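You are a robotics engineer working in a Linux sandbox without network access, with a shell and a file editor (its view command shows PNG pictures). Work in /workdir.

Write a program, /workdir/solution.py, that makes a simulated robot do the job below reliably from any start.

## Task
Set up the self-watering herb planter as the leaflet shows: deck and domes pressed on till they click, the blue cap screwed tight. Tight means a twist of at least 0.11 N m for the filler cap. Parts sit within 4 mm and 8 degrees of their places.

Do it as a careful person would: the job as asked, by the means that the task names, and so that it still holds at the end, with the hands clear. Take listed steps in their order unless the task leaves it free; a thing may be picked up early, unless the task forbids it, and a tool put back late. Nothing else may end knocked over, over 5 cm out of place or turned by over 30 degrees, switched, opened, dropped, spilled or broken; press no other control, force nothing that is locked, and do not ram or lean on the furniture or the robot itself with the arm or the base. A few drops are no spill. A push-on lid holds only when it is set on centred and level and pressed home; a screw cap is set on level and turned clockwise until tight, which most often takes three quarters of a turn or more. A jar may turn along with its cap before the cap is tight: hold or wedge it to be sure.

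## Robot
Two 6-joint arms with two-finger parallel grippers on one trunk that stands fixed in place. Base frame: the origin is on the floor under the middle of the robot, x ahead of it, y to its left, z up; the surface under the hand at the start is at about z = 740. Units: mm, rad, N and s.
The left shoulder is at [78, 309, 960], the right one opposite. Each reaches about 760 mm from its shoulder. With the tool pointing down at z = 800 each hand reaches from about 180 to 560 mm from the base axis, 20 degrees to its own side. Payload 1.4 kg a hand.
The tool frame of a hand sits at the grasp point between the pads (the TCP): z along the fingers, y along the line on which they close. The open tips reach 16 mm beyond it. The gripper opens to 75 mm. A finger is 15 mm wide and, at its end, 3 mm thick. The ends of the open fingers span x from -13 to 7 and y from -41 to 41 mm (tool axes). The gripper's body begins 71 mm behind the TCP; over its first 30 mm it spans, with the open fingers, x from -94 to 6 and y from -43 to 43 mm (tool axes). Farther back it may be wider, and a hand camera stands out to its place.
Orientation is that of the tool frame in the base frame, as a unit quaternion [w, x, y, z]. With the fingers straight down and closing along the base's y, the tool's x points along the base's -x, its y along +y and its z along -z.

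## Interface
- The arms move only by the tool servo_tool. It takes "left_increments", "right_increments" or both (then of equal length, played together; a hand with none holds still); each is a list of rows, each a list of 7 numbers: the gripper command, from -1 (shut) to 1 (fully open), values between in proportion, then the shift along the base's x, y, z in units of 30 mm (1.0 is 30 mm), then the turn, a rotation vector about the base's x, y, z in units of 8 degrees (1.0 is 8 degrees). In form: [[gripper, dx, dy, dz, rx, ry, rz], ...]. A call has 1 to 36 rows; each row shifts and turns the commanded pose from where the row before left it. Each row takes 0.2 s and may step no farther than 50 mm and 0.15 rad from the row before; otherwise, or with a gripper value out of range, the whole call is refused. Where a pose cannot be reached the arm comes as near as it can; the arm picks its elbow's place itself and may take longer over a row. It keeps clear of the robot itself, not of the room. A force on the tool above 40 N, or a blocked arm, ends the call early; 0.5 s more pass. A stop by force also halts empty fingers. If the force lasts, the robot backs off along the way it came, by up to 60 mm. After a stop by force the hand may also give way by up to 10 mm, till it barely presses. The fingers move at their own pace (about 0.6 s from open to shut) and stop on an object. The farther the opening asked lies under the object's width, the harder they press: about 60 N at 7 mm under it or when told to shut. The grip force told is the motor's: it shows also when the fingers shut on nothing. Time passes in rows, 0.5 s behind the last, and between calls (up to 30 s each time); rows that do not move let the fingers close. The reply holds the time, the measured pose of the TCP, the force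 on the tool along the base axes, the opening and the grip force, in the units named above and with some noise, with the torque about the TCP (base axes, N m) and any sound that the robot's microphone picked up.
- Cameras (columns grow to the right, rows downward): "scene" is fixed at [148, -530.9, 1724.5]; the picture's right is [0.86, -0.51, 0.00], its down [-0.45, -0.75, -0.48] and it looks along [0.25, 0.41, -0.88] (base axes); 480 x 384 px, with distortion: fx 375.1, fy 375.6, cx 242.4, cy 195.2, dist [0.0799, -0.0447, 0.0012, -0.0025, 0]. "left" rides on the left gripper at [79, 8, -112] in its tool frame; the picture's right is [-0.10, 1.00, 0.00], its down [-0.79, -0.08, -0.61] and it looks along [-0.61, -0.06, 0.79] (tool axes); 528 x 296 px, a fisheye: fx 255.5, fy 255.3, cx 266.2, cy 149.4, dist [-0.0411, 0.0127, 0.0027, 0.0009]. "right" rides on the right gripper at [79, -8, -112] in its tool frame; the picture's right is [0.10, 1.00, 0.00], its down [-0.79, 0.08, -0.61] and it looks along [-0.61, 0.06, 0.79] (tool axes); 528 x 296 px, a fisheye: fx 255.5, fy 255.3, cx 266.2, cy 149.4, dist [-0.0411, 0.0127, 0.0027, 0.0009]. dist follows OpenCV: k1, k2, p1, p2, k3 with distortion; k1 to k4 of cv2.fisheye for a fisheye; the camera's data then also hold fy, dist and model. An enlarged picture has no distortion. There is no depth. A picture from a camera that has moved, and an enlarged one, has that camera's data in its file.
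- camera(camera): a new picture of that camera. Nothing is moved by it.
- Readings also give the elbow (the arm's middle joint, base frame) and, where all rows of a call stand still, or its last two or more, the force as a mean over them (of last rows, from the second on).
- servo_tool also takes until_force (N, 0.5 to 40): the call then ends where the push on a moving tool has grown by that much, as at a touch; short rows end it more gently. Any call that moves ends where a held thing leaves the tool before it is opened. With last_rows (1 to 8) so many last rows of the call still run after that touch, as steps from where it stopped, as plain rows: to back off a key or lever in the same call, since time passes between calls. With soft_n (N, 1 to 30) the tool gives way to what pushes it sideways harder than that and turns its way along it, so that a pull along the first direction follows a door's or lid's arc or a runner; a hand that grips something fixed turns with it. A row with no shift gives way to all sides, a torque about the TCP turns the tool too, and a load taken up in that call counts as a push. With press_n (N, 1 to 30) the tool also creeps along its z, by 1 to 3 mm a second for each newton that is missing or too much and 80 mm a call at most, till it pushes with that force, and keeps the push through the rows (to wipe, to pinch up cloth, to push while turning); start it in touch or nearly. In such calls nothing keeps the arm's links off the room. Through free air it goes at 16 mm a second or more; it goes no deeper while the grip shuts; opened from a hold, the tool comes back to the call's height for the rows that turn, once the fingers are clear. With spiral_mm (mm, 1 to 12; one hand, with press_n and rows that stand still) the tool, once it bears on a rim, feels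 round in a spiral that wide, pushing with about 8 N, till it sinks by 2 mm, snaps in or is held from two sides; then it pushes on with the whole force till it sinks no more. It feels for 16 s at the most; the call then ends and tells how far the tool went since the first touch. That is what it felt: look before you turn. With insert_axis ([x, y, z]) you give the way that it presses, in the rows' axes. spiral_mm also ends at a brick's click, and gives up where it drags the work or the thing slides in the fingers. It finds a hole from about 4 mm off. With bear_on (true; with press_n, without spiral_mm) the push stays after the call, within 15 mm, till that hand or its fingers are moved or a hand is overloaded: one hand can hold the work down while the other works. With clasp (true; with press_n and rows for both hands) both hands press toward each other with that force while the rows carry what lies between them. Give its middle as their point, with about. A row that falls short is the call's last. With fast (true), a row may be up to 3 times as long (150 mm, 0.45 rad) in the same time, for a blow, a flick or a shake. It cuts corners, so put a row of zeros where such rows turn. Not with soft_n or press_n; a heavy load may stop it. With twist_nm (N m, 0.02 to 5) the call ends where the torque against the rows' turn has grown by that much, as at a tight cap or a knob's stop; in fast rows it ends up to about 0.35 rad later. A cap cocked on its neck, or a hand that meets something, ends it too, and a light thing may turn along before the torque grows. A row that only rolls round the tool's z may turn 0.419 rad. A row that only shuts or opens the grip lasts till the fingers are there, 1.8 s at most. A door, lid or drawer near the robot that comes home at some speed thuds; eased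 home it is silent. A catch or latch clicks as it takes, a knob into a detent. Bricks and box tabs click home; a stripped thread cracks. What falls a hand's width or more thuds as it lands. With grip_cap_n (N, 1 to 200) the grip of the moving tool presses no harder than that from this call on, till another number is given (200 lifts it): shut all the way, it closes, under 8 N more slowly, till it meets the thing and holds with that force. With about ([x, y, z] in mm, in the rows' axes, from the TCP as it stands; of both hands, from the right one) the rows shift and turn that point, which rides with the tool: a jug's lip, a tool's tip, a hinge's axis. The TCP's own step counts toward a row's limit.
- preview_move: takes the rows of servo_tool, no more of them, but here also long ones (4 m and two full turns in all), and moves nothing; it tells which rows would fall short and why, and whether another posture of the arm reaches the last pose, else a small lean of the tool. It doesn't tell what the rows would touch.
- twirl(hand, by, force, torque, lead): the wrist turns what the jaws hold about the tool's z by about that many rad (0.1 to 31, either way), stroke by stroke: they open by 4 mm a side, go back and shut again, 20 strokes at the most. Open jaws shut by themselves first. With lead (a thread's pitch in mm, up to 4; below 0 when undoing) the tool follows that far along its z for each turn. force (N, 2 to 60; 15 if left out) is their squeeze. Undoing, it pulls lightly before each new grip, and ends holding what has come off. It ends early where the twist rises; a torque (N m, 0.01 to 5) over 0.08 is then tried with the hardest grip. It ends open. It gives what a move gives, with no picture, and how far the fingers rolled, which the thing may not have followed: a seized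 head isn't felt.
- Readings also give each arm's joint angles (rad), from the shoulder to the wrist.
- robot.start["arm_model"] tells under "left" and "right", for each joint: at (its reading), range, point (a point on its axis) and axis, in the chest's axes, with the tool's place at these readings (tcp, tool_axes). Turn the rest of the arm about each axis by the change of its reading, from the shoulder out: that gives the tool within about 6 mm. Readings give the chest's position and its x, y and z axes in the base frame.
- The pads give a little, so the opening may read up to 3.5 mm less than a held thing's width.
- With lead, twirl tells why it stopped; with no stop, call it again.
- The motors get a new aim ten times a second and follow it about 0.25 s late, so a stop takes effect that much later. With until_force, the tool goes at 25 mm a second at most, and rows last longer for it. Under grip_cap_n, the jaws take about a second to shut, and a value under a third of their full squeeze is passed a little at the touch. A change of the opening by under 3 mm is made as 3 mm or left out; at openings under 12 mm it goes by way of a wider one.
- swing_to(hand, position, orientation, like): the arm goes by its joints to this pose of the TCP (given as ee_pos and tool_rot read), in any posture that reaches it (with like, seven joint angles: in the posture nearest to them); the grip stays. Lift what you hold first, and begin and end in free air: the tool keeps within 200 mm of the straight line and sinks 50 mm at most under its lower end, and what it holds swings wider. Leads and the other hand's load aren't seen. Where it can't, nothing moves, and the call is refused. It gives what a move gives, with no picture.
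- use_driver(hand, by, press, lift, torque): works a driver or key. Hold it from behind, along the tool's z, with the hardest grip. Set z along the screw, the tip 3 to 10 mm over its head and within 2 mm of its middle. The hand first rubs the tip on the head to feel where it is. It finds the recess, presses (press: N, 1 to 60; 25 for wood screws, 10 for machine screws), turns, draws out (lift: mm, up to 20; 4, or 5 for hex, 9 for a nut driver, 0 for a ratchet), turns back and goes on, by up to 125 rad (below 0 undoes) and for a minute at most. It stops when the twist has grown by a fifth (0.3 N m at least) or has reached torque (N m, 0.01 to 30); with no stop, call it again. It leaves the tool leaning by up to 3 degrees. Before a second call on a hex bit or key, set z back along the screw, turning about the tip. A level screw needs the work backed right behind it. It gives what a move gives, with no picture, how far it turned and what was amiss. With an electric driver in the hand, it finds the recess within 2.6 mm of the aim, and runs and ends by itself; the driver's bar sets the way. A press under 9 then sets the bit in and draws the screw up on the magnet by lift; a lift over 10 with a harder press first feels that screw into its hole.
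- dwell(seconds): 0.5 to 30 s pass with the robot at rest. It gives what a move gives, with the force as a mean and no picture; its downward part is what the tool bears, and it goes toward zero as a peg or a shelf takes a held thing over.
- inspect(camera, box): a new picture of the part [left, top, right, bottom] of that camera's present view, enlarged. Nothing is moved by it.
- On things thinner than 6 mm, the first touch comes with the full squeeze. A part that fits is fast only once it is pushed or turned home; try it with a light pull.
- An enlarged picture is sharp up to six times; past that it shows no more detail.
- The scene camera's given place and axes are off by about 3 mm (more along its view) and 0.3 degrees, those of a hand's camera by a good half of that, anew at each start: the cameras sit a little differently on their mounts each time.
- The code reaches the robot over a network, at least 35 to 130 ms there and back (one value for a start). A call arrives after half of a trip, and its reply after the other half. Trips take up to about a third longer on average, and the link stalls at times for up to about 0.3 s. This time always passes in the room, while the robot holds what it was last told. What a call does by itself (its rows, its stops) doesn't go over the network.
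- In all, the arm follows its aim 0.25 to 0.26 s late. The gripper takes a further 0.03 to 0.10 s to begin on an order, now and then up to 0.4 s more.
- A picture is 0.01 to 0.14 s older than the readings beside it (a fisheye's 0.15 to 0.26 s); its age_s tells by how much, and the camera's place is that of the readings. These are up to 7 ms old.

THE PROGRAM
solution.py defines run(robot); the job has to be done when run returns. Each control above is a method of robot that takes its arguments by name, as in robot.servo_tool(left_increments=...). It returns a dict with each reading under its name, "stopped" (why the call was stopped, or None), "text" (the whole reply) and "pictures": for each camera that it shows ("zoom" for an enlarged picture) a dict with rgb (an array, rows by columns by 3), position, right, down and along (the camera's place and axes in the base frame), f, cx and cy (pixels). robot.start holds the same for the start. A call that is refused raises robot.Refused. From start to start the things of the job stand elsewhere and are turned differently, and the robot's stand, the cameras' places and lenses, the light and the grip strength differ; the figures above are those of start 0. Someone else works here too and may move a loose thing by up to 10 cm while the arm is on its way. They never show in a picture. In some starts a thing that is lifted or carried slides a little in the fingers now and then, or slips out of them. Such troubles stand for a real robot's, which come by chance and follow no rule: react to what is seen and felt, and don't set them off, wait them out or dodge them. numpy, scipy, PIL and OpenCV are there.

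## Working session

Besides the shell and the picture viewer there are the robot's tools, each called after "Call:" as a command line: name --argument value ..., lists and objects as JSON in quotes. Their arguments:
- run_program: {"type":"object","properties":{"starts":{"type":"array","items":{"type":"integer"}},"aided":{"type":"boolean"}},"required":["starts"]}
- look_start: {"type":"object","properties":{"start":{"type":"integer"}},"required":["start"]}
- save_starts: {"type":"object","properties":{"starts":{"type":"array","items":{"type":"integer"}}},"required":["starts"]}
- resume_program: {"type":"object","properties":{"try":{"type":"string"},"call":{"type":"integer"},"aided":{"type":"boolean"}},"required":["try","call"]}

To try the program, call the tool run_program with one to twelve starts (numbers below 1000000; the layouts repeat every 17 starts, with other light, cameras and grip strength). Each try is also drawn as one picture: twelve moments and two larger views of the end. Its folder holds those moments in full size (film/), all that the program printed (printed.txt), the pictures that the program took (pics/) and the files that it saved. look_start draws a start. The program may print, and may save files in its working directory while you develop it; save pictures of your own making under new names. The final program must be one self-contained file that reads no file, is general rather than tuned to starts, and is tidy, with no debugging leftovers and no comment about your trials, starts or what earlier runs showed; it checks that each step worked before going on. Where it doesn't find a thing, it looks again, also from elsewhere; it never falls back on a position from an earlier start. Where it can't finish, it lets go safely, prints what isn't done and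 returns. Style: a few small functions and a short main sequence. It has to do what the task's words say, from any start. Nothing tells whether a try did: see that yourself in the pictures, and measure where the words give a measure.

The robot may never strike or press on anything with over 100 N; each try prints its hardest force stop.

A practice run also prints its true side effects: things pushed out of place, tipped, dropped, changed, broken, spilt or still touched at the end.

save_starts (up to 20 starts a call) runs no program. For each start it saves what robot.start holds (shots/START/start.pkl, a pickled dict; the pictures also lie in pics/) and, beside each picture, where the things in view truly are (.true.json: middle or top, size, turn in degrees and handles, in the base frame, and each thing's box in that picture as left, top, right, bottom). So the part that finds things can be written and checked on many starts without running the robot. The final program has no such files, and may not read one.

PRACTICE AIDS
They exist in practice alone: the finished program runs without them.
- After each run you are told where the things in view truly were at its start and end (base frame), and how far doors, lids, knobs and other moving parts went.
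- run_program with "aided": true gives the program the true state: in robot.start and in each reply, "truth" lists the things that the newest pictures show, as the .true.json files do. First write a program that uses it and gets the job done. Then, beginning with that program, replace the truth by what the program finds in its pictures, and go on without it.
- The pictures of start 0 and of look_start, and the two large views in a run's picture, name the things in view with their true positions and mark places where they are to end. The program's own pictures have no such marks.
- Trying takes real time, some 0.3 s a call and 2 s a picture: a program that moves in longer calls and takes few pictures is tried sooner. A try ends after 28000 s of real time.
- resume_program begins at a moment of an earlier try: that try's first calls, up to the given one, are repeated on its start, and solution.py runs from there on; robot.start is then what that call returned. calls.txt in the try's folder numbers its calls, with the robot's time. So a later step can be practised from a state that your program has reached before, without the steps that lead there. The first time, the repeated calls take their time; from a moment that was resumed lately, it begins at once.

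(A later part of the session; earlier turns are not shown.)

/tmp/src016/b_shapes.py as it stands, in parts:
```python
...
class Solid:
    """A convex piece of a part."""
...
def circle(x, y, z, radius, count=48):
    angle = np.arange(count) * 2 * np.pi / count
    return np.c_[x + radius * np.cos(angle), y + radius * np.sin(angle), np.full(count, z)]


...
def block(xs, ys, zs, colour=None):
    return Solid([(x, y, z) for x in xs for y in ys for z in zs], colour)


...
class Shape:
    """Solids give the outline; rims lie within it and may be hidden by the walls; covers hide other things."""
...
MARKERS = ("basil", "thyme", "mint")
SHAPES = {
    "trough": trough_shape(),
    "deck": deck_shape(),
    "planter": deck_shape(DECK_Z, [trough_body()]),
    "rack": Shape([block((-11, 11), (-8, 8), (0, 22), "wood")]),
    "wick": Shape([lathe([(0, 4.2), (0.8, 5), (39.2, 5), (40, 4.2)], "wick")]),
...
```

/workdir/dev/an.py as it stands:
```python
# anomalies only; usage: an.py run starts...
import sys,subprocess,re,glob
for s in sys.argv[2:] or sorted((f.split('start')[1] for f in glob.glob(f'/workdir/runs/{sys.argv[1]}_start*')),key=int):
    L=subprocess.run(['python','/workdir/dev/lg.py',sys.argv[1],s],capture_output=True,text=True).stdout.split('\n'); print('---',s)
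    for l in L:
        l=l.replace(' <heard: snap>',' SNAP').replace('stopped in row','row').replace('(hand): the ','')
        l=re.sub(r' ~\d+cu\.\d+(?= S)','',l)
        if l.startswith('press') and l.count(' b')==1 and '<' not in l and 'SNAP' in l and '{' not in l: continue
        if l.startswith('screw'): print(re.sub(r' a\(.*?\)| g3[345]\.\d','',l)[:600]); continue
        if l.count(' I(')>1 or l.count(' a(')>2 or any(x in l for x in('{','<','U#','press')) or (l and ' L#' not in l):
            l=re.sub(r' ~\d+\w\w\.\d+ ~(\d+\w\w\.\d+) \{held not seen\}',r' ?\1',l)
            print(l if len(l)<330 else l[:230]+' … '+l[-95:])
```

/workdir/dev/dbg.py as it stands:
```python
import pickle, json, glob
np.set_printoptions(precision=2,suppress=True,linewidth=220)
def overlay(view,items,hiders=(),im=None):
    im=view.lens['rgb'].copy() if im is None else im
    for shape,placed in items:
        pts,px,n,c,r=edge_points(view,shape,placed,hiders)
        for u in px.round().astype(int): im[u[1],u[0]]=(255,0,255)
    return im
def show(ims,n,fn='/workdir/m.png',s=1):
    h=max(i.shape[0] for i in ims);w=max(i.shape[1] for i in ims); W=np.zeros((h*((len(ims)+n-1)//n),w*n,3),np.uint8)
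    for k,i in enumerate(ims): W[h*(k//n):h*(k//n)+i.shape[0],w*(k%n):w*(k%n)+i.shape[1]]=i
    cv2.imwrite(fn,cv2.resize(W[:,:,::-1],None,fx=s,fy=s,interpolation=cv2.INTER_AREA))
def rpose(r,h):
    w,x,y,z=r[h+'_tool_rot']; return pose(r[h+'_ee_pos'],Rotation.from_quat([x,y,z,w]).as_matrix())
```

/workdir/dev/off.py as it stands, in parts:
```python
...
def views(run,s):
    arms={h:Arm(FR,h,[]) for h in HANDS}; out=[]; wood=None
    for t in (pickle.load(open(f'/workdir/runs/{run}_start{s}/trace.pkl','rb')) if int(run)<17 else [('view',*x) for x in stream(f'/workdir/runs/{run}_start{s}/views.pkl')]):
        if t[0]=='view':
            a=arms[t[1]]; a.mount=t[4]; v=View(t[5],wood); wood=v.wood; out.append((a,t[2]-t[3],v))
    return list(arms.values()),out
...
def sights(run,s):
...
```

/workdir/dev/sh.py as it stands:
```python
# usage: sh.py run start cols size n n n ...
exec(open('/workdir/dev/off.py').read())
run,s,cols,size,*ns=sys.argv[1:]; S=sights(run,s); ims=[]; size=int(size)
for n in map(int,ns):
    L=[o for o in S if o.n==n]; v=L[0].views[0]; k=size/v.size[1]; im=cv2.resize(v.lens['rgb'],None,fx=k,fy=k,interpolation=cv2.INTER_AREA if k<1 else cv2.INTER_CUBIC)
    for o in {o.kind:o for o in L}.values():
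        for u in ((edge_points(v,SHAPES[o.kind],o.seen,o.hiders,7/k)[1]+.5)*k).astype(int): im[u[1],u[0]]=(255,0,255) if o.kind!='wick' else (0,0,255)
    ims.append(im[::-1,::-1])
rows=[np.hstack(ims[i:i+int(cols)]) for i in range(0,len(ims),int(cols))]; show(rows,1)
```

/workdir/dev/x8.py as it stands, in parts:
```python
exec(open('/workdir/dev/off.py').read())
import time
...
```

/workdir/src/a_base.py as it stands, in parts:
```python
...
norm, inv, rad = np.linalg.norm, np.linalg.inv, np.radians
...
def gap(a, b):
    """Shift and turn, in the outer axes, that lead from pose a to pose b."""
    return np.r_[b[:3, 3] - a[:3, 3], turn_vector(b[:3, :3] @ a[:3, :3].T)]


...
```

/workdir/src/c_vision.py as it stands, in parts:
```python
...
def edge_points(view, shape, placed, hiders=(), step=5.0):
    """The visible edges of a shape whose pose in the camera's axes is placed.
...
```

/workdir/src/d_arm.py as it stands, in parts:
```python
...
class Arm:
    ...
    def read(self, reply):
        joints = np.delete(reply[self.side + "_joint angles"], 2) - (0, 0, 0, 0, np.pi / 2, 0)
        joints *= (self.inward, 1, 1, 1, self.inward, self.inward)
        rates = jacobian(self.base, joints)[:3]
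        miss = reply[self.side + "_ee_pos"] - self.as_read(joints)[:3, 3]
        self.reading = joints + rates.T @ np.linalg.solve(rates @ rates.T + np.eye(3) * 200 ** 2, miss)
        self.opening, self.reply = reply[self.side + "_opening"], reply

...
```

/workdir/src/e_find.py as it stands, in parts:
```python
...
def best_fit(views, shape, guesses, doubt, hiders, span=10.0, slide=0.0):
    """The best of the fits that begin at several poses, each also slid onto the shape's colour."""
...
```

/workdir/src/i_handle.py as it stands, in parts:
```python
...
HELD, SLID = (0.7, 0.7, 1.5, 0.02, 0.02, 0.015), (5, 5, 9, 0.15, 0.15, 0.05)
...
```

```bash
cd /workdir && python dev/an.py 017 57 60 61 62 | cut -c1-420; python dev/st.py 017 | cut -c1-330
```

```text
--- 57
mint@552,-248,748 R35 w36 >511,23,810 c1.67 a(2,1,-1) g35.2 h#188(2,0,-1,1,0,0) O(2,0,18,0) I(2,-1,4,1) D(2,-1,-2,1) S(6,1,-3,12) O(0,0,22,2) I(2,0,11,2) R(6,1,5,1) D(6,2,1,1) S(7,1,2,1) O(0,4,19,0) I(0,1,10,1) R(-4,-2,0,1) D(-5,- … 0,0) {find mint [511.7  23.4 811.2]} ~203mi.00 ~204mi.00 {found mint [379.   30.9 742.9] 90.44}
mint@307,99,742 L62 w36 >512,23,811 c6.73 <the forearm leant on something, up to 9 N> a(8,12,21) <the forearm leant on something, up to 12 N> a(8,13,22) <the forearm leant on something, up to 14 N> a(9,15,21) <the forearm leant on … > g0.6 <the forearm leant on something, up to 13 N> <the forearm leant on something, up to 6 N>
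mint@304,100,745 L62 w36 >512,23,811 c20.78 <the forearm leant on something, up to 14 N> a(4,14,24) <the forearm leant on something, up to 18 N> a(4,13,25) <the forearm leant on something, up to 19 N> a(2,11,26) <the forearm leant … o 17 N> <the forearm leant on something, up to 8 N> <the forearm leant on something, up to 6 N>
mint@304,100,744 L62 w36 >512,23,811 c28.89 <the forearm leant on something, up to 15 N> a(3,15,22) <the forearm leant on something, up to 19 N> a(2,11,26) <the forearm leant on something, up to 19 N> a(1,10,25) <the forearm leant … o 15 N> <the forearm leant on something, up to 7 N> <the forearm leant on something, up to 5 N>
mint@304,100,744 L62 w36 >512,23,811 c33.07 <the forearm leant on something, up to 19 N> a(-1,16,25) <the forearm leant on something, up to 18 N> a(1,26,19) <the forearm leant on something, up to 15 N> a(6,28,14) <the forearm lean … N> g0.2 <the forearm leant on something, up to 9 N> <the forearm leant on something, up to 5 N>
mint@305,103,744 L62 w36 >512,23,811 c8.8 <the forearm leant on something, up to 15 N> a(13,12,24) <the forearm leant on something, up to 16 N> a(15,15,21) <the forearm leant on something, up to 17 N> a(14,16,21) <the forearm lean … o 14 N> <the forearm leant on something, up to 6 N> <the forearm leant on something, up to 5 N>
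mint@303,100,745 L62 w36 >512,23,811 c11.81 <the forearm leant on something, up to 16 N> a(6,15,20) <the forearm leant on something, up to 15 N> a(8,14,21) <the forearm leant on something, up to 16 N> a(9,14,20) <the forearm leant … o 13 N> <the forearm leant on something, up to 6 N> <the forearm leant on something, up to 5 N>
mint@304,100,745 L62 w36 >512,23,811 c17.26 <the forearm leant on something, up to 15 N> a(4,14,20) <the forearm leant on something, up to 16 N> a(5,13,21) <the forearm leant on something, up to 16 N> a(5,13,23) <the forearm leant … o 14 N> <the forearm leant on something, up to 7 N> <the forearm leant on something, up to 5 N>
mint@304,100,744 L62 w36 >512,23,811 c29.33 <the forearm leant on something, up to 9 N> <the forearm leant on something, up to 16 N> a(5,15,23) <the forearm leant on something, up to 18 N> a(4,14,26) <the forearm leant on somethin … o 15 N> <the forearm leant on something, up to 6 N> <the forearm leant on something, up to 5 N>
mint@304,100,744 L62 w36 >512,23,811 c33.13 <the forearm leant on something, up to 16 N> a(4,16,24) <the forearm leant on something, up to 18 N> a(4,16,25) <the forearm leant on something, up to 19 N> a(3,15,26) <the forearm leant … o 16 N> <the forearm leant on something, up to 5 N> <the forearm leant on something, up to 5 N>
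mint@304,101,745 L62 w36 >512,23,811 c30.89 <the forearm leant on something, up to 9 N> <the forearm leant on something, up to 23 N> a(-3,2,34) <the forearm leant on something, up to 22 N> a(-2,5,27) <the forearm leant on somethin … rm leant on something, up to 4 N> g0.6 {TROUBLE set_markers the mint would not go to its place}
screw@579,-55,819 R47 79/0.13/6.8 80/0.05/6.9 79/0.07/6.3 80/0.04/5.6 79/0.1/4.2 80/0.0/3.3 79/0.08/3.6 80/0.05/3.0 79/0.09/2.2 79/0.11/1.8 79/0.05/1.8 79/0.04/1.9 79/0.08/1.8 79/0.03/1.8 79/0.17/1.7 79/0.02/1.9 79/-0.03/1.9 79/0.0/1.7 <row 5 torque grew by the > 5/inf/1.9 80/-0.12/1.8 <row 1 held thing the tool> <row 5 torque grew by the > 3/inf/2.5
screw@578,-57,814 R52 79/0.03/1.5 79/0.04/2.0 80/0.03/1.8 80/0.03/1.8 80/0.07/1.8 80/0.02/-0.2 ~332ca.49
screw@578,-53,811 R47 79/0.11/0.0 ~337ca.57 80/0.09/1.1 80/0.06/2.0 79/0.14/1.9 <row 16 held thing the too> 52/inf/1.0 79/0.01/1.7 <row 12 held thing the too> 34/inf/1.7 80/0.12/1.5 80/-0.03/1.9 79/0.07/1.9 80/0.04/1.5 80/0.07/1.8 <row 14 held thing the too> 43/inf/1.8 79/0.13/1.8 79/0.12/1.9 <row 10 held thing the too> 27/inf/1.8 <row 11 held thing the too> 32/inf/-0.9 ~370ca.59 79/0.1/2.2 79/0.08/2.2 <row 18 held t
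screw@583,-56,813 R52 ~386ca.42 {TROUBLE set_cap the cap would not get tight}
--- 60
deck@377,-2,740 R20 w20.8 >523,-50,799 c1.44 a(5,2,1) a(1,0,0) g20.8 h#45(-2,0,-1,0,-1,0) O(-2,0,26,1) N(-1,-1,12,1) I(3,0,6,1) R(5,-1,5,1) S(5,-1,6,3) O(-1,1,12,0) I(5,4,6,1) R(7,1,0,1) S(8,-1,0,1) O(-3,5,12,1) I(-2,0,4,1) R(-2,1,1,0) S(0,-2,2,0) L#54(0,0,0,0)
cup@748,148,740 L57 w40 >388,-92,740 c4.71 a(-1,2,0) g39.0 h#68(1,0,0,1,0,0) D(4,0,2,1) U#69(0,0,0,0) {find cup [388. -92. 740.]} ~71cu.26 ~72cu.52 ~73cu.34 {found cup [391.5 -98.2 739.7] 0.21}
dome@728,232,740 L47 w48 >534,48,814 c2.69 a(-1,0,1) g46.8 ?123do.56 h#124(3,0,1,0,0,0) ~125do.39 O(-1,2,22,1) N(-2,1,15,1) I(0,0,2,1) D(-1,0,-1,1) S(2,-1,1,1) L#132(-1,0,1,0)
basil@524,-468,748 R35 w36 >481,48,810 c1.66 a(9,-4,-2) a(5,1,0) a(5,0,0) g35.1 h#174(1,1,0,-1,0,0) O(4,0,23,1) I(4,-2,10,1) R(2,-1,4,0) D(3,-2,-2,0) S(9,1,4,19) {REACH}
basil@487,49,814 R17 w36 >478,-92,811 c2.78 h#180(0,0,0,0,0,0) O(4,2,20,1) I(1,-1,14,1) R(6,1,9,1) D(6,0,6,1) S(7,0,8,1) O(0,-1,19,3) I(4,0,14,3) R(4,2,10,1) D(4,2,7,1) S(4,0,9,1) O(2,-1,18,0) I(2,1,15,0) R(4,1,10,1) S(4,0,11,1) O(1,-1,20,1) I(2,-1,16,1) R(4,1,11,1) S(4,0,11,2) O(0,-1,20,1) I(4,3,17,1) R(3,2,11,0) S(4,0,11,1)
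basil@478,-92,838 R21 w36 >478,-21,810 c2.75 h#202(0,0,0,0,0,0) O(1,-4,17,1) I(4,0,15,1) R(4,1,10,0) S(4,1,10,1) O(1,3,25,1) I(3,2,15,1) R(3,1,10,1) S(4,0,11,1) O(0,1,22,0) I(0,0,15,0) R(2,3,10,1) S(4,0,11,1) O(-2,0,18,0) I(2,-2,15,1) R(3,2,10,1) S(4,0,10,1) O(2,1,25,1) I(1,1,16,1) R(3,2,11,0) S(4,0,11,0)
basil@479,-21,835 R22 w36 >478,-21,810 c2.75 h#224(0,0,0,0,0,0) O(5,-3,22,0) I(2,0,15,2) R(4,1,10,1) S(4,0,10,1) O(-3,3,17,0) I(3,1,15,1) R(3,2,10,1) S(4,0,11,1) O(0,2,21,1) I(0,0,16,1) R(3,2,11,1) S(4,0,11,1) O(1,1,22,1) I(2,-1,15,1) R(4,1,11,1) S(4,0,11,1) O(2,1,22,0) I(2,1,16,0) R(3,3,11,0) S(4,1,10,1)
basil@479,-19,838 R21 w36 >478,-21,810 c2.75 h#246(0,0,0,0,0,0) O(5,-3,20,0) I(2,0,15,1) R(4,1,10,1) S(4,0,10,1) O(-4,3,18,0) I(3,1,9,2) D(3,1,6,2) S(4,0,9,2) O(2,-3,20,0) I(0,0,16,1) R(0,1,16,1) S(-1,1,17,1) O(2,-1,20,1) I(1,-2,15,1) R(4,0,10,1) S(4,0,10,1) O(0,1,19,0) I(2,2,15,1) R(3,2,10,0) D(3,2,7,0) S(4,1,10,1)
basil@478,-22,836 R21 w36 >479,-21,810 c2.75 h#268(0,0,0,0,0,0) O(3,-3,18,1) I(2,0,15,1) R(4,0,10,1) S(4,0,10,1) O(-1,1,17,0) I(4,1,10,1) D(3,1,7,1) S(4,1,9,1) O(3,-2,20,1) I(0,0,16,2) R(2,1,15,1) S(2,1,16,1) O(1,0,15,27) I(3,0,5,28) D(2,0,3,28) S(2,0,5,28) ~286ba.26 L#286(4,1,6,13)
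basil@484,-21,816 R41 w36 >481,49,810 c1.66 a(1,1,-2) g35.1 h#291(0,0,-1,2,2,-1) O(4,-5,20,4) I(3,1,12,5) R(5,0,7,1) D(6,-1,-2,1) S(6,0,0,1) O(1,0,19,0) I(4,3,12,0) R(3,4,12,1) S(4,3,12,1) O(1,-1,20,0) I(1,1,12,1) R(1,0,12,0) S(3, … (1,-3,12,1) R(2,2,12,1) S(3,1,13,1) O(-1,-1,19,0) I(1,2,12,0) R(3,3,4,1) D(3,3,-2,1) S(6,1,0,1)
basil@478,47,835 R48 w36 >477,49,811 c2.86 h#313(0,0,0,0,-1,0) O(6,-4,21,1) I(2,2,12,3) R(5,0,7,0) D(6,-1,-2,0) S(6,1,0,1) O(0,-1,17,1) I(3,0,12,1) R(4,2,10,1) D(4,1,-2,1) S(6,1,-1,1) O(0,-1,23,0) I(0,0,12,1) R(2,2,6,1) D(2,1,-2,1) S(4,1,0,2) L#327(0,0,0,0)
thyme@540,-328,748 R20 w36 >480,-22,810 c1.34 a(12,7,-1) a(14,-8,2) a(8,6,0) g34.6 h#345(9,-1,13,2,-1,-2)
thyme@478,-20,872 R19 w36 >480,-23,811 c1.38 h#347(0,0,0,0,0,0) O(9,9,28,2) I(12,7,12,2) R(10,3,12,1) S(21,4,22,3) O(9,7,29,2) I(12,6,12,1) R(9,3,13,1) S(20,6,23,4) O(5,5,23,1) I(10,7,12,2) R(9,1,12,1) S(19,2,21,3) O(8,6,33,2) I(13,5,13,2) R(10,1,13,1) S(15,-1,16,2) O(8,8,35,2) I(11,8,12,1) R(8,3,11,1) ~367pl.55 S(16,5,20,2)
thyme@493,-15,846 R16 w36 >483,-91,812 c2.5 h#369(0,0,0,0,0,0) O(5,7,27,1) I(10,4,12,2) R(9,0,11,1) ~372th.59 S(23,-1,17,10) O(8,1,24,1) I(12,4,8,2) D(19,6,8,1) S(27,11,17,2) ~379pl.44 O(5,-2,22,0) I(12,3,12,1) R(4,-1,7,0) D(7,-1, … ) ~384th.38 S(28,0,8,13) {REACH} {TROUBLE set_markers there is no way to bring the thyme to it}
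thyme@346,-39,739 R0 w36 >336,12,740 c1.03 a(0,1,3) a(0,2,3) a(-2,0,2) g34.8 h#393(0,1,1,0,1,0) D(-3,-4,-2,1) ~394th.00 ~394th.22 U#394(0,0,0,0) {find thyme [336.  12. 740.]} ~395th.00 ~397th.34 ~398th.39 {found thyme [386.3   5.9 733. ] 8.97}
thyme@386,6,733 L0 w36 >336,12,740 c1.06 ~400th.58 ~401th.25 {find thyme [386.3   5.9 733. ]} ~402th.30 ~404th.39 {found thyme [360.4   4.6 750.1] 75.06}
thyme@360,5,750 R110 w36 >307,-161,742 c21.99 ~406th.45 {find thyme [360.4   4.6 750.1]} ~407th.11 ~408th.42 ~409th.44 ~410th.43 ~411th.21 {found thyme [361.4  14.5 749.5] 65.62}
thyme@361,14,750 L110 w36 >307,29,742 c7.93 ~413th.34 {find thyme [361.4  14.5 749.5]} ~414th.06 ~415th.38 ~417th.38 ~418th.19 ~419th.27 ~420th.24 ~421th.57 ~422th.58 ~423th.40 ~424th.20 ~425th.50 ~426th.27 ~427th.00 ~428th.31 ~430th.20 {found thyme [362.6  -1.3 747.5] 72.1}
thyme@363,-1,748 R90 w36 >307,-161,742 c2.97 ~432th.38 {find thyme [362.6  -1.3 747.5]} ~433th.07 ~434th.53 ~435th.29 ~436th.07 ~438th.21 ~439th.10 ~440th.50 ~441th.52 ~442th.38 {found thyme [357.7  17.1 749.1] 72.92}
thyme@358,17,749 L110 w36 >307,29,742 c10.3 ~444th.29 {find thyme [357.7  17.1 749.1]} ~445th.07 ~446th.36 ~447th.48 ~448th.46 ~449th.49 ~450th.51 ~451th.39 ~452th.23 ~454th.19 ~455th.49 {found thyme [357.4   7.5 756.7] 94.67}
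thyme@357,8,757 L110 w36 >307,29,742 c5.81 ~457th.20 {find thyme [357.4   7.5 756.7]} ~458th.20 ~459th.34 ~460th.28 ~461th.19 ~462th.57 ~463th.32 ~464th.17 ~465th.58 {found thyme [358.9   4.8 755. ] 94.19}
thyme@359,5,755 L110 w36 >307,29,742 c5.73 ~467th.23 {find thyme [358.9   4.8 755. ]} ~468th.15 ~469th.59 ~470th.27 ~471th.09 ~473th.13 ~474th.58 ~475th.53 ~476th.25 {found thyme [359.5   6.3 755.5] 102.07}
--- 61
float@428,-200,740 R20 w6 >487,-70,747 c1.18 a(2,-1,-2) g4.9 h#39(-1,1,-3,0,-1,0) O(2,-4,29,1) I(0,-1,11,1) D(-1,-1,-4,1) L#43(0,1,0,0) {stock behind pellet 1.6 47.2}
pellet@624,-8,740 R41 w32 >596,-300,740 c3.25 ~46pe.00
pellet@625,-5,741 L41 w32 >492,376,740 c3.15 ~49pe.00
pellet@624,-6,741 R41 w32 >596,-300,740 c3.2 ~52pe.00
pellet@624,-7,741 R41 w32 >596,-300,740 c3.22 ~55pe.00
pellet@627,-5,742 L41 w32 >492,376,740 c3.06 ~58pe.00
pellet@624,-6,741 L41 w32 >492,376,740 c3.22 ~61pe.00
pellet@624,-7,742 L41 w32 >492,376,740 c3.2 ~64pe.00
pellet@624,-5,741 R41 w32 >596,-300,740 c3.23 ~67pe.00
pellet@624,-8,741 R41 w32 >596,-300,740 c3.22 ~70pe.00
pellet@626,-6,742 L41 w32 >492,376,740 c3.12 ~73pe.00
pellet@624,-6,741 L41 w32 >492,376,740 c3.26 ~76pe.00
pellet@624,-7,742 L41 w32 >492,376,740 c3.18 ~79pe.00 {TROUBLE set_deck the pellet would not go to its place}
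--- 62
wick@608,-84,740 R28 w10 >324,-9,752 c3.44 ~2wi.00
wick@608,-84,741 R28 w10 >324,-9,752 c3.43 ~5wi.00
wick@609,-85,741 R28 w10 >324,-9,752 c3.44 ~8wi.00
wick@608,-83,741 R28 w10 >324,-9,752 c3.45 ~11wi.00
wick@608,-83,742 R28 w10 >324,-9,752 c3.44 ~14wi.00
wick@608,-84,742 R28 w10 >324,-9,752 c3.41 ~17wi.00
wick@608,-83,742 R28 w10 >324,-9,752 c3.41 ~20wi.00
wick@608,-84,741 R28 w10 >324,-9,752 c3.41 ~23wi.00
wick@609,-83,742 R28 w10 >324,-9,752 c3.43 ~26wi.00
wick@609,-84,742 R28 w10 >324,-9,752 c3.39 ~29wi.00
wick@606,-81,741 R28 w10 >324,-9,752 c3.45 ~32wi.00
wick@609,-82,742 R28 w10 >324,-9,752 c3.4 ~35wi.00 {TROUBLE set_wicks the wick would not go to its place}
cup@744,412,740 L52 w40 >522,67,783 c3.51 a(0,6,2) a(1,-4,0) g38.8 h#70(0,2,0,-1,0,1) O(-4,0,31,1) I(4,0,26,1) R(0,-2,23,1) D(19,-2,26,5) ~73cu.46 O(-20,1,39,30) I(6,-1,32,25) R(4,2,29,1) ~75cu.54 O(-19,3,39,27) I(-15,1,28,23) R(-15,1,28,23) {REACH}
cup@508,74,813 L110 w40 >273,83,765 c3.56 {way -1.9} h#77(0,-1,1,0,-1,-1) D(-1,0,0,0) L#78(4,-6,-3,7)
thyme@620,-172,748 R35 w36 >470,72,810 c1.86 a(1,2,1) g35.0 h#194(0,0,2,0,-1,0) O(2,0,20,0) I(2,-1,5,1) D(1,-1,-2,1) S(7,0,5,18) {REACH}
thyme@474,71,816 R15 w36 >462,2,811 c3.24 h#200(0,0,0,0,0,0) O(-1,0,22,3) I(0,0,16,3) R(1,6,16,1) S(-1,7,17,2) O(0,0,18,1) I(4,1,11,0) R(4,2,10,0) S(3,1,11,0) O(1,0,20,0) I(0,0,16,1) R(3,1,11,1) S(3,1,11,1) O(1,0,19,0) I(-2,-3,17,2) R(4,1,10,1) S(3,1,10,0) O(2,0,16,1) I(3,1,15,1) R(1,4,15,0) S(2,2,16,1)
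thyme@464,4,839 R20 w36 >462,2,810 c2.71 h#222(0,0,0,0,0,0) O(1,0,20,1) I(1,1,16,1) R(3,2,10,0) S(3,1,11,0) O(0,0,20,0) I(4,-1,10,1) R(3,1,10,1) D(3,1,7,1) S(3,1,9,1) O(2,3,20,1) I(0,0,16,0) R(2,2,10,1) S(3,1,10,0) O(0,0,19,0) I(2,-1,15,1) R(3,1,10,1) S(3,0,10,0) O(0,0,19,0) I(3,2,16,0) R(2,8,16,1) S(1,8,17,2)
thyme@464,3,838 R21 w36 >462,1,810 c2.67 h#244(0,0,0,0,0,0) O(2,0,21,0) I(1,0,15,1) R(2,5,16,1) S(1,6,17,1) O(0,-1,20,0) I(3,1,10,0) D(2,2,6,0) S(3,1,9,0) O(0,2,21,1) I(0,1,16,1) R(2,2,12,1) S(4,1,12,1) O(-2,1,19,0) I(3,0,16,1) R(2,1,10,1) S(3,1,10,1) O(-1,1,18,0) I(1,1,15,0) R(2,8,16,1) S(2,8,17,1)
thyme@463,2,836 R21 w36 >463,1,811 c2.71 h#266(0,0,0,0,0,0) O(1,0,18,0) I(3,2,10,0) R(3,1,9,1) D(3,2,6,1) S(3,1,9,0) O(1,2,22,1) I(4,1,10,1) R(4,2,10,1) S(4,1,10,0) O(2,1,19,1) I(-1,-2,17,1) R(3,3,15,1) S(4,1,15,2) O(1,2,22,0) I(3,0,10,1) D(3,1,6,1) S(3,0,9,1) O(3,0,10,0) I(4,1,9,0) D(3,1,6,0) S(3,1,9,0)
thyme@462,2,838 R22 w36 >462,2,810 c2.65 h#288(0,0,0,0,0,0) O(2,2,24,1) I(1,0,14,0) R(3,2,9,0) D(3,2,6,0) S(3,1,8,0) O(-2,0,18,1) I(4,0,10,2) D(3,1,6,2) S(3,1,8,1) O(0,1,22,1) I(0,0,15,0) R(3,1,9,1) D(3,1,6,1) S(3,1,8,0) O(0,0,17,1) I(3,0,9,1) D(3,1,6,1) S(3,1,8,1) O(-1,1,18,0) I(1,1,15,1) R(4,1,9,0) D(3,2,6,1) S(3,1,8,0)
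thyme@462,3,834 R22 w36 >462,2,810 c2.64 h#310(0,0,0,0,0,0) O(4,1,22,1) I(3,2,14,1) R(4,0,10,1) D(4,0,6,1) S(3,1,8,0) O(3,1,9,0) I(3,1,8,0) D(3,2,5,0) S(3,1,8,0) O(1,2,22,1) I(-2,0,16,1) R(1,2,16,1) S(1,3,16,1) O(-1,0,18,0) I(4,0,9,1) D(4,0,6,1) S(3,0,8,0) O(-1,0,19,1) I(0,1,15,1) R(4,1,10,0) S(4,1,11,0)
thyme@463,2,835 R21 w36 >462,2,810 c2.67 h#332(0,0,0,0,0,0) O(2,1,21,0) I(1,0,15,1) R(3,1,10,1) D(3,1,6,1) S(4,1,8,1) O(2,0,23,1) I(3,1,15,1) R(3,0,10,0) D(2,1,6,0) S(3,1,8,0) O(2,0,16,1) I(6,1,15,2) R(-7,-1,7,1) D(-9,-2,2,1) S(-9 …  I(1,-2,15,1) R(4,0,12,1) S(4,0,12,1) O(2,2,24,1) I(4,4,16,1) R(2,2,10,0) D(2,2,6,1) S(3,1,8,0)
thyme@463,2,839 R22 w36 >463,1,810 c2.64 h#354(0,0,0,0,0,0) O(2,0,20,0) I(3,2,14,0) R(3,1,9,1) D(3,2,5,1) S(3,1,8,1) O(1,4,23,1) I(3,-1,15,2) R(3,2,10,1) S(4,0,10,1) O(0,0,20,1) I(0,-1,16,1) R(3,1,10,1) S(4,0,10,1) O(-2,0,17,0) I(2,-1,15,1) R(3,1,10,1) D(3,1,6,1) S(4,0,8,1) O(4,0,14,1) I(5,-1,10,1) D(4,0,6,1) S(4,1,9,1)
thyme@462,-2,835 R22 w36 >464,-1,810 c2.68 h#376(0,0,0,0,0,0) O(2,0,22,0) I(3,1,14,1) R(4,0,10,1) D(3,0,6,1) S(4,1,8,1) O(2,-1,22,1) I(3,2,15,1) R(2,1,10,1) S(4,0,10,1) O(0,-1,22,0) I(1,2,16,1) R(3,1,11,1) S(4,0,11,2) O(-2,0,17,0) I(2,-2,15,1) R(2,2,10,1) S(4,0,10,1) O(1,-1,19,1) I(2,3,16,1) R(3,2,10,1) S(4,1,10,0)
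thyme@462,-2,834 R22 w36 >462,2,811 c2.66 h#398(0,0,0,0,0,0) O(5,-1,24,1) I(2,-1,15,1) R(4,-1,10,1) D(4,-1,6,1) S(4,0,8,0) O(1,-2,18,1) I(3,0,16,1) R(4,1,11,1) S(4,0,11,1) O(-1,0,22,0) I(0,1,16,0) R(2,2,10,1) D(2,2,6,1) S(4,1,8,1) O(0,1,22,0) I(2,-1,15,1) R(2,2,10,1) S(4,0,10,1) O(-1,-2,17,1) I(4,1,15,1) R(3,2,10,0) S(4,1,10,0)
thyme@463,-1,834 R22 w36 >463,1,811 c2.66 h#420(0,0,0,0,0,0) O(5,-2,21,0) I(2,0,15,1) R(4,0,10,1) D(4,0,6,0) S(3,1,8,0) O(2,0,16,1) I(3,0,15,1) R(2,4,16,1) S(2,4,17,2) O(1,-1,20,1) I(-1,2,16,0) R(2,2,11,1) S(4,0,11,1) O(-2,2,20,1) … ) I(2,3,16,1) R(1,8,17,2) S(1,8,17,2) {TROUBLE set_markers the thyme would not go to its place}
thyme@462,0,836 R22 w36 >336,116,740 c1.13 h#441(0,0,0,0,0,0) D(5,-2,3,3) ~442th.34 ~442th.49 U#442(0,0,0,0) {find thyme [336. 116. 740.]} ~443th.44 {found thyme [335.7 112.4 742.8] 90.1}
wick tries {1: 32, 3: 1}
   last in [ 0.9 -0.4  7.7  1.2] sd [1.5 0.7 4.3 0.6]
   last down [ 0.2 -0.5 -2.   0.9] sd [1.2 1.2 0.7 0.8]
   last left [ 0.5  0.5 -0.3  0.2] sd [0.4 0.3 0.3 0.1]
   jams 55:35(2,1,12) 55:35(4,3,8)
float tries {1: 12}
   last in [ 1.5 -0.  13.7  1.1] sd [1.8 0.8 2.6 0.2]
   last down [ 0.8 -0.2 -4.3  1.2] sd [1.3 0.7 0.6 0.4]
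   last left [ 0.8  0.6 -1.2  0.3] sd [0.4 0.4 0.3 0.1]
deck tries {1: 6, 3: 5}
   last in [ 0.1 -0.1  4.8  0.9] sd [1.5 0.7 1.2 0.9]
   last seen [ 0.2 -0.9  2.5  0.3] sd [0.3 0.9 1.3 0.3]
   last left [0.  0.  0.  0.1] sd [0.1 0.  0.  0.1]
   jams 51:20(6,-2,7) 51:20(6,-0,7) 52:20(5,-0,6) 52:20(6,0,6) 58:20(7,-1,7) 58:20(8,-0,0) 59:20(5,1,6) 59:20(5,1,6) 60:20(3,-0,6) 60:20(5,4,6)
cup tries {1: 33, 2: 5, 3: 1}
   last in [ 0.7  0.1 23.9  1.3] sd [1.3 0.9 1.9 0.8]
   last down [-0.8  0.  -0.8  1. ] sd [0.6 1.3 0.6 1.1]
   last left [1.1 0.6 0.5 0.3] sd [0.4 0.4 0.1 0.1]
   jams 51:28(1,-0,24) 51:28(3,1,27) 52:28(1,-0,24) 59:28(2,-0,24) 59:41(3,-1,26) 62:52(4,0,26) 62:52(6,-1,32)
pellet tries {1: 32, 2: 1}
   last in [ 1.7  0.2 18.3  1. ] sd [0.7 0.9 1.6 0.5]
   last down [-0.4  0.2 -4.3  1.2] sd [0.7 0.9 1.3 0.5]
   last left [ 1.6  0.  -1.9  0.2] sd [0.6 0.3 0.4 0.1]
   jams 55:28(4,2,24)
dome tries {1: 33}
   last in [0.4 0.3 2.3 1. ] sd [1.2 0.9 1.3 0.4]
   last down [ 0.1  0.2 -0.5  0.9] sd [0.9 0.9 0.3 0.6]
   last seen [ 0.7 -0.1  1.3  0.9] sd [0.4 0.6 0.1 0.5]
   last left [0.3 0.1 1.4 0.2] sd [0.4 0.4 0.3 0.1]
marker tries {1: 29, 2: 2, 3: 5, 4: 2, 5: 18}
   last in [ 2.4  0.8 12.4  1. ] sd [1.7 1.8 4.3 0.7]
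   last down [ 2.3  0.2 -0.7  0.7] sd [1.  1.  1.9 0.5]
   last seen [3.4 0.8 1.8 0.9] sd [1.4 0.8 3.4 0.8]
   last left [2.9 0.9 0.3 1.7] sd [1.  0.6 0.4 1.4]
cap tries {1: 4}
   last in [ 0.9  0.6 -0.1  0.6] sd [0.7 0.7 0.7 0.1]
   last seen [1.6 0.3 0.2 0.5] sd [0.3 0.1 0.1 0.1]
   last left [2.4 0.2 0.2 0.2] sd [0.9 0.4 1.3 0. ]
```

```bash
cd /workdir && export OMP_NUM_THREADS=1 && grep -n -A32 '== mint \[54' runs/017_start51/log.txt | tail -24 | cut -c1-110; python dev/sh.py 017 51 4 380 221 223 225 227
```

```text
(no output)
```

View /workdir/m.png

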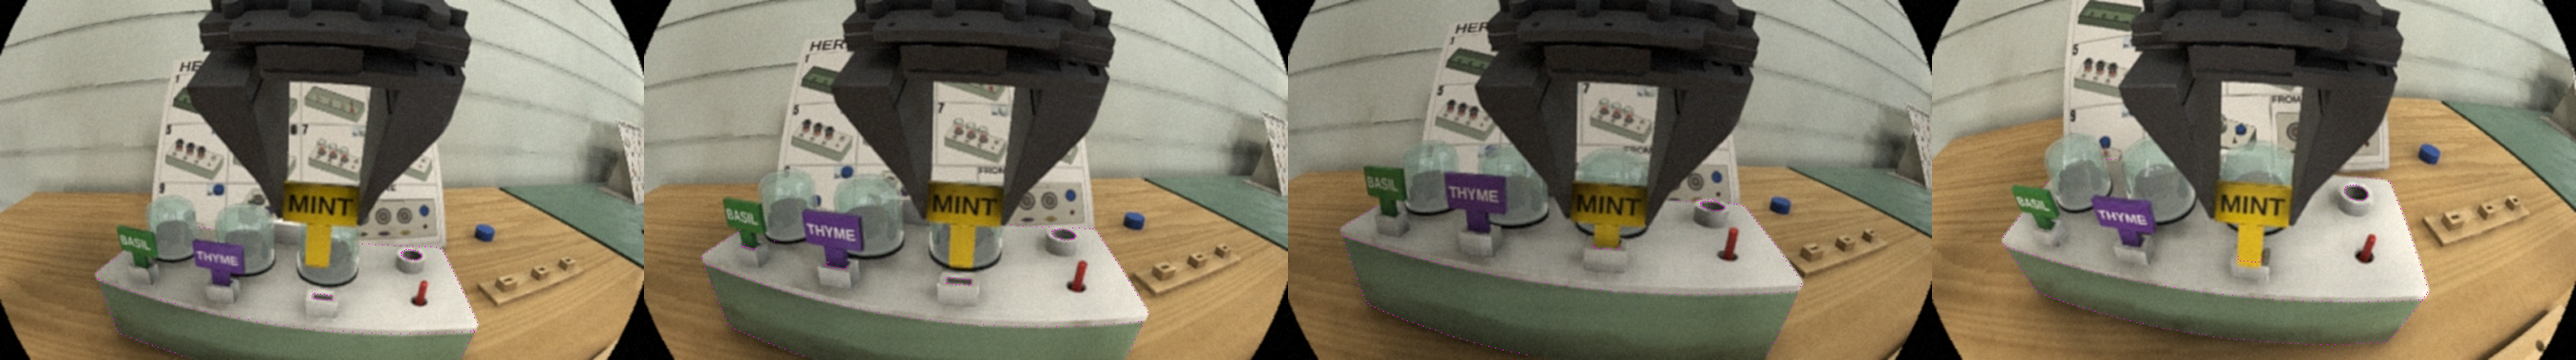

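```bash
cd /workdir && export OMP_NUM_THREADS=1 && grep -E '~22[1-8] ' runs/017_start51/log.txt | cut -c1-110; python dev/sh.py 017 51 4 400 222 224 226 228
```

```text
      ~221 planter 0.96 [ 2.2  1.6 -0.1  0.7  0.2 -0.4]
      ~221 planter 0.97 [-0.2  0.1  0.  -0.2 -0.2 -0.1]
      ~222 mint 0.77 [ 0.  -0.2  0.1  0.6  0.2  0.2]
      ~223 planter 0.91 [-1.7 -3.1  0.4  0.5 -0.1  0.3]
      ~224 mint 0.66 [ 0.1 -0.2  0.2  0.2 -0.2 -0.3]
      ~224 mint 0.92 [ 0.1  5.6  4.7 19.1 -0.1  0.1]
      ~225 planter 0.96 [ 0.2  0.4 -0.1  0.2  0.1 -0. ]
      ~226 mint 0.74 [-0.2 -0.4  0.  -0.4  0.5  0.6]
      ~227 planter 0.93 [-0.3  0.2  0.1 -0.1 -0.   0. ]
      ~228 mint 0.75 [ 0.2 -0.   0.2  0.2 -0.  -0.2]
```

View /workdir/m.png

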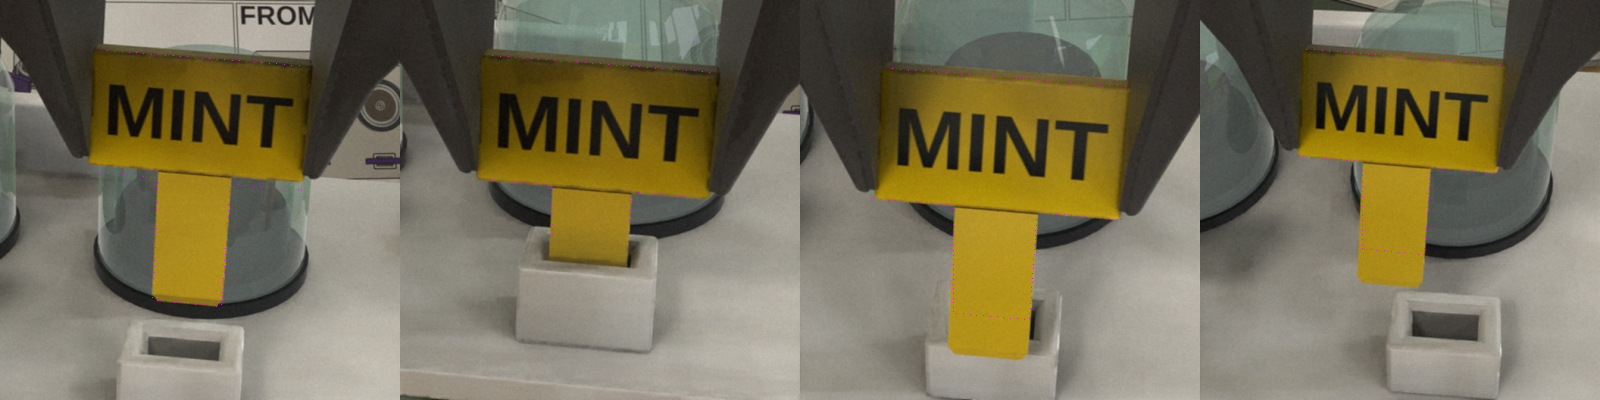

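```bash
cd /workdir && export OMP_NUM_THREADS=1 && cat > dev/sh3.py <<'E'
# show as fitted; usage: sh3.py run cols size start:n ...
exec(open('/workdir/dev/off.py').read())
run,cols,size,*ns=sys.argv[1:]; C={}; ims=[]; size=int(size)
for item in ns:
    s,n=item.split(':'); n=int(n)
    if s not in C: C={s:sights(run,s)}
    L=[o for o in C[s] if o.n==n]; v=L[0].views[0]; k=size/v.size[1]; im=cv2.resize(v.lens['rgb'],None,fx=k,fy=k,interpolation=cv2.INTER_AREA if k<1 else cv2.INTER_CUBIC)
    print(item,*[f'{o.kind} {o.share:.2f}' for o in L])
    for o in {o.kind:o for o in L}.values():
        for u in ((edge_points(v,SHAPES[o.kind],o.seen,o.hiders,7/k)[1]+.5)*k).astype(int): cv2.circle(im,tuple(map(int,u)),1,(255,0,255) if o.kind not in('wick','thyme') else (0,255,255),-1)
    ims.append(im[::-1,::-1])
rows=[np.hstack(ims[i:i+int(cols)]) for i in range(0,len(ims),int(cols))]; show(rows,1)
E
python dev/sh3.py 017 6 300 55:173 55:175 56:176 56:181 60:341 60:342 60:343 60:345 51:69 51:71 59:99 62:73; grep -E '~(339|34[0-5]) ' runs/017_start60/log.txt | cut -c1-100
```

```text
55:173 planter 0.96 planter 0.93
55:175 planter 0.87
56:176 planter 0.95 planter 0.96
56:181 mint 0.52 mint 0.91
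60:341 thyme 0.91
60:342 thyme 1.00
60:343 thyme 0.94
60:345 planter 0.99 planter 0.99
51:69 cup 0.82
51:71 cup 0.21 cup 0.82
59:99 cup 0.19 cup 0.82
62:73 cup 0.46 cup 0.89
      ~339 thyme 1.00 [ 5.3 -0.7  1.6  0.9 -0.3  0.3]
      ~340 thyme 0.99 [-0.3  1.3  0.9  2.  -0.3 -0.2]
      ~341 thyme 0.91 [-6.1 -1.   1.   0.9  0.4  0.9]
      ~342 thyme 1.00 [ 6.2  0.8 -0.3  0.6 -0.2 -0.8]
      ~343 thyme 0.94 [-5.5 -0.3  0.3 -0.3  0.6  1.1]
      ~344 thyme 0.90 [ 0.8  1.2 -0.3 -0.3 -1.9  0.4]
      ~345 planter 0.99 [ 1.3 -0.7  1.   0.5 -0.3 -0.4]
      ~345 planter 0.99 [-0.1  0.2  0.2 -0.  -0.  -0.2]
```

View /workdir/m.png

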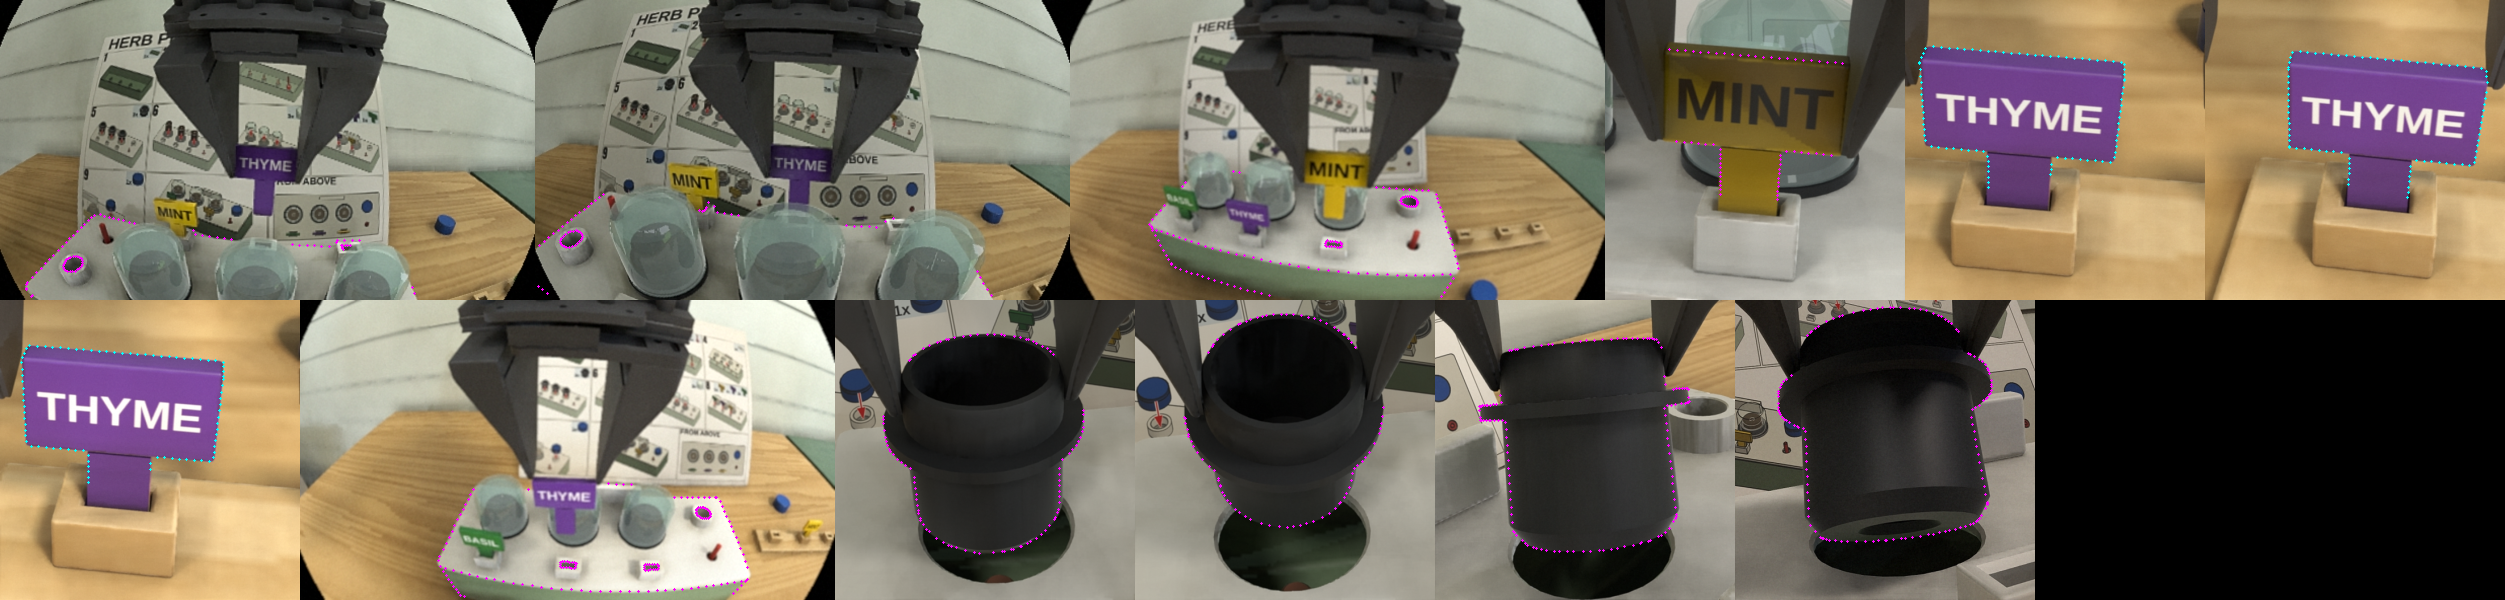

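```bash
cd /workdir && export OMP_NUM_THREADS=1 && cat > dev/x9.py <<'E'
exec(open('/workdir/dev/off.py').read())
import collections
D=collections.defaultdict(list)
for s in range(51,63):
    S=sights('017',s); bad=set()
    for i,o in enumerate(S):
        if tuple(o.doubt)==HELD:
            k='marker' if o.kind in MARKERS else o.kind; n=S[i+1] if i+1<len(S) else o
            if o.kind in bad and k=='marker': continue
            D[k].append(o.share)
            if tuple(n.doubt)==SLID and n.n==o.n:
                g=gap(np.eye(4),inv(n.guess)@n.seen); a=np.degrees(norm(g[3:5]))
                if a>5 and n.share>.6: bad.add(o.kind)
                print(s,o.n,o.kind,'%.2f>%.2f'%(o.share,n.share),'%.0fmm %.0fdeg'%(norm(g[:3]),a),end=' | ')
print()
for k,v in D.items(): print(k,len(v),np.percentile(v,[2,10,25,50,75]))
E
python dev/x9.py
```

```text
51 3 wick 0.61>0.90 4mm 10deg | 51 71 cup 0.21>0.82 11mm 17deg | 51 73 cup 0.33>0.94 9mm 13deg | 51 92 cup 0.17>0.84 12mm 19deg | 51 94 cup 0.33>0.92 8mm 12deg | 51 224 mint 0.66>0.92 7mm 19deg | 52 74 cup 0.21>0.86 11mm 18deg | 52 102 pellet 0.69>0.82 1mm 1deg | 52 119 pellet 0.70>0.80 2mm 1deg | 52 202 thyme 0.68>0.98 8mm 22deg | 53 112 pellet 0.67>0.72 3mm 9deg | 53 173 mint 0.00>0.00 0mm 0deg | 53 196 thyme 0.30>0.35 22mm 35deg | 53 216 basil 0.00>0.00 0mm 0deg | 54 184 mint 0.00>0.00 0mm 0deg | 54 196 thyme 0.68>0.96 8mm 18deg | 55 23 wick 0.00>0.68 9mm 15deg | 55 25 wick 0.00>0.00 0mm 0deg | 55 27 wick 0.40>0.80 9mm 18deg | 55 146 dome 0.69>0.73 1mm 3deg | 55 165 mint 0.00>0.00 0mm 0deg | 55 174 thyme 0.70>0.95 7mm 19deg | 56 45 deck 0.66>0.67 1mm 1deg | 56 91 pellet 0.68>0.86 1mm 2deg | 56 175 mint 0.68>0.86 3mm 10deg | 57 191 mint 0.64>0.91 6mm 11deg | 58 12 wick 0.63>0.91 3mm 13deg | 58 44 wick 0.53>0.84 6mm 9deg |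 58 156 dome 0.51>0.63 2mm 5deg | 59 69 cup 0.22>0.87 11mm 17deg | 59 71 cup 0.34>0.92 9mm 13deg | 59 99 cup 0.19>0.82 16mm 20deg | 59 110 cup 0.49>0.77 5mm 5deg | 59 128 pellet 0.68>0.78 2mm 1deg | 59 130 pellet 0.67>0.69 2mm 6deg | 60 123 dome 0.43>0.56 4mm 11deg | 60 125 dome 0.39>0.85 3mm 1deg | 60 177 basil 0.66>0.95 8mm 19deg | 60 372 thyme 0.59>0.91 6mm 8deg | 62 73 cup 0.46>0.89 21mm 30deg | 62 75 cup 0.54>0.91 19mm 28deg | 62 197 thyme 0.67>0.98 7mm 19deg | 
wick 81 [0.24 0.76 0.85 0.88 0.9 ]
float 25 [0.74 0.8  0.85 0.92 0.98]
deck 72 [0.72 0.81 0.85 0.9  0.94]
cup 92 [0.21 0.5  0.77 0.81 0.84]
pellet 68 [0.67 0.7  0.73 0.77 0.83]
dome 133 [0.62 0.77 0.84 0.9  0.93]
marker 126 [0.   0.69 0.78 0.87 0.95]
cap 12 [0.96 0.97 0.98 0.98 0.99]
```

```bash
cd /workdir && export OMP_NUM_THREADS=1 && cat > dev/x10.py <<'E'
exec(open('/workdir/dev/off.py').read())
import collections
def mk(c,hw,top,th): 
    stem = Solid([(x * (6 - k), y * (2.5 - k), z) for x in (-1, 1) for y in (-1, 1) for z, k in ((0, 0.8), (0.8, 0), (25, 0))], c)
    return Shape([block((-hw, hw), (-th, th), (24, top), c), stem], round_=False)
O=[]
for s in map(int,sys.argv[1:]):
    S=sights('017',s); bad=set(); seen=collections.Counter(); out=''
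    for i,o in enumerate(S):
        if o.kind in MARKERS and tuple(o.doubt)==HELD and o.kind not in bad and seen[o.kind]<3:
            n=S[i+1] if i+1<len(S) else o; seen[o.kind]+=1
            f=best_fit(o.views,SHAPES[o.kind],[o.guess],SLID,o.hiders,12,25); g=gap(np.eye(4),inv(o.guess)@f[0]); sg=np.sign(inv(o.guess)[1,3])
            out+=f' {o.kind[0]}{seen[o.kind]}:{o.share*100:.0f}>{f[1]*100:.0f}/{np.degrees(g[3])*sg:.0f}'
            if tuple(n.doubt)==SLID and n.n==o.n and n.share>.6 and norm(gap(n.guess,n.seen)[3:])>.1: bad.add(o.kind); out+='!'
    print(s,out,flush=True)
E
python dev/x10.py 51 52 53 54 55 56 & python dev/x10.py 57 58 59 60 62; wait
```

```text
51  b1:79>97/9 b2:81>97/8 b3:83>95/-9 t1:94>97/4 t2:92>94/2 t3:100>96/2 m1:77>90/14 m2:77>83/12 m3:66>90/1!
57  b1:78>96/8 b2:79>95/15 b3:71>98/-6 t1:91>98/5 t2:96>97/4 t3:100>98/4 m1:75>98/14 m2:76>85/13 m3:64>91/11!
52  b1:88>97/10 b2:82>95/11 b3:96>88/-6 t1:78>98/11 t2:79>99/11 t3:68>45/0!
58  b1:95>95/11 b2:79>95/10 b3:74>99/8 t1:95>98/4 t2:98>98/3 t3:100>100/-4 m1:79>98/10 m2:76>97/8 m3:86>52/6
53  m1:93>91/3 m2:100>77/0 m3:100>100/0 t1:97>97/5 t2:98>89/-1 t3:30>30/0 b1:98>98/4 b2:100>100/1 b3:96>96/0
59  b1:84>96/9 b2:87>94/7 b3:87>83/5 t1:81>87/10 t2:77>75/10 t3:94>94/0 m1:86>71/3 m2:89>86/-1 m3:99>98/-1
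54  m1:95>82/4 m2:100>100/3 m3:98>98/0 t1:75>96/14 t2:79>88/17 t3:68>52/2!
55  m1:90>91/7 m2:91>92/-0 m3:0>0/0 t1:81>87/13 t2:70>58/2!
60  b1:77>89/14 b2:75>83/13 b3:66>54/1! t1:90>84/4 t2:91>84/3 t3:87>82/3
56  b1:96>96/-1 b2:96>97/-0 b3:100>100/1 t1:79>87/14 t2:78>96/9 t3:70>100/-6 m1:68>86/10!
62  b1:81>98/8 b2:80>96/8 b3:88>98/-6 t1:83>94/14 t2:76>92/17 t3:67>54/1!
```

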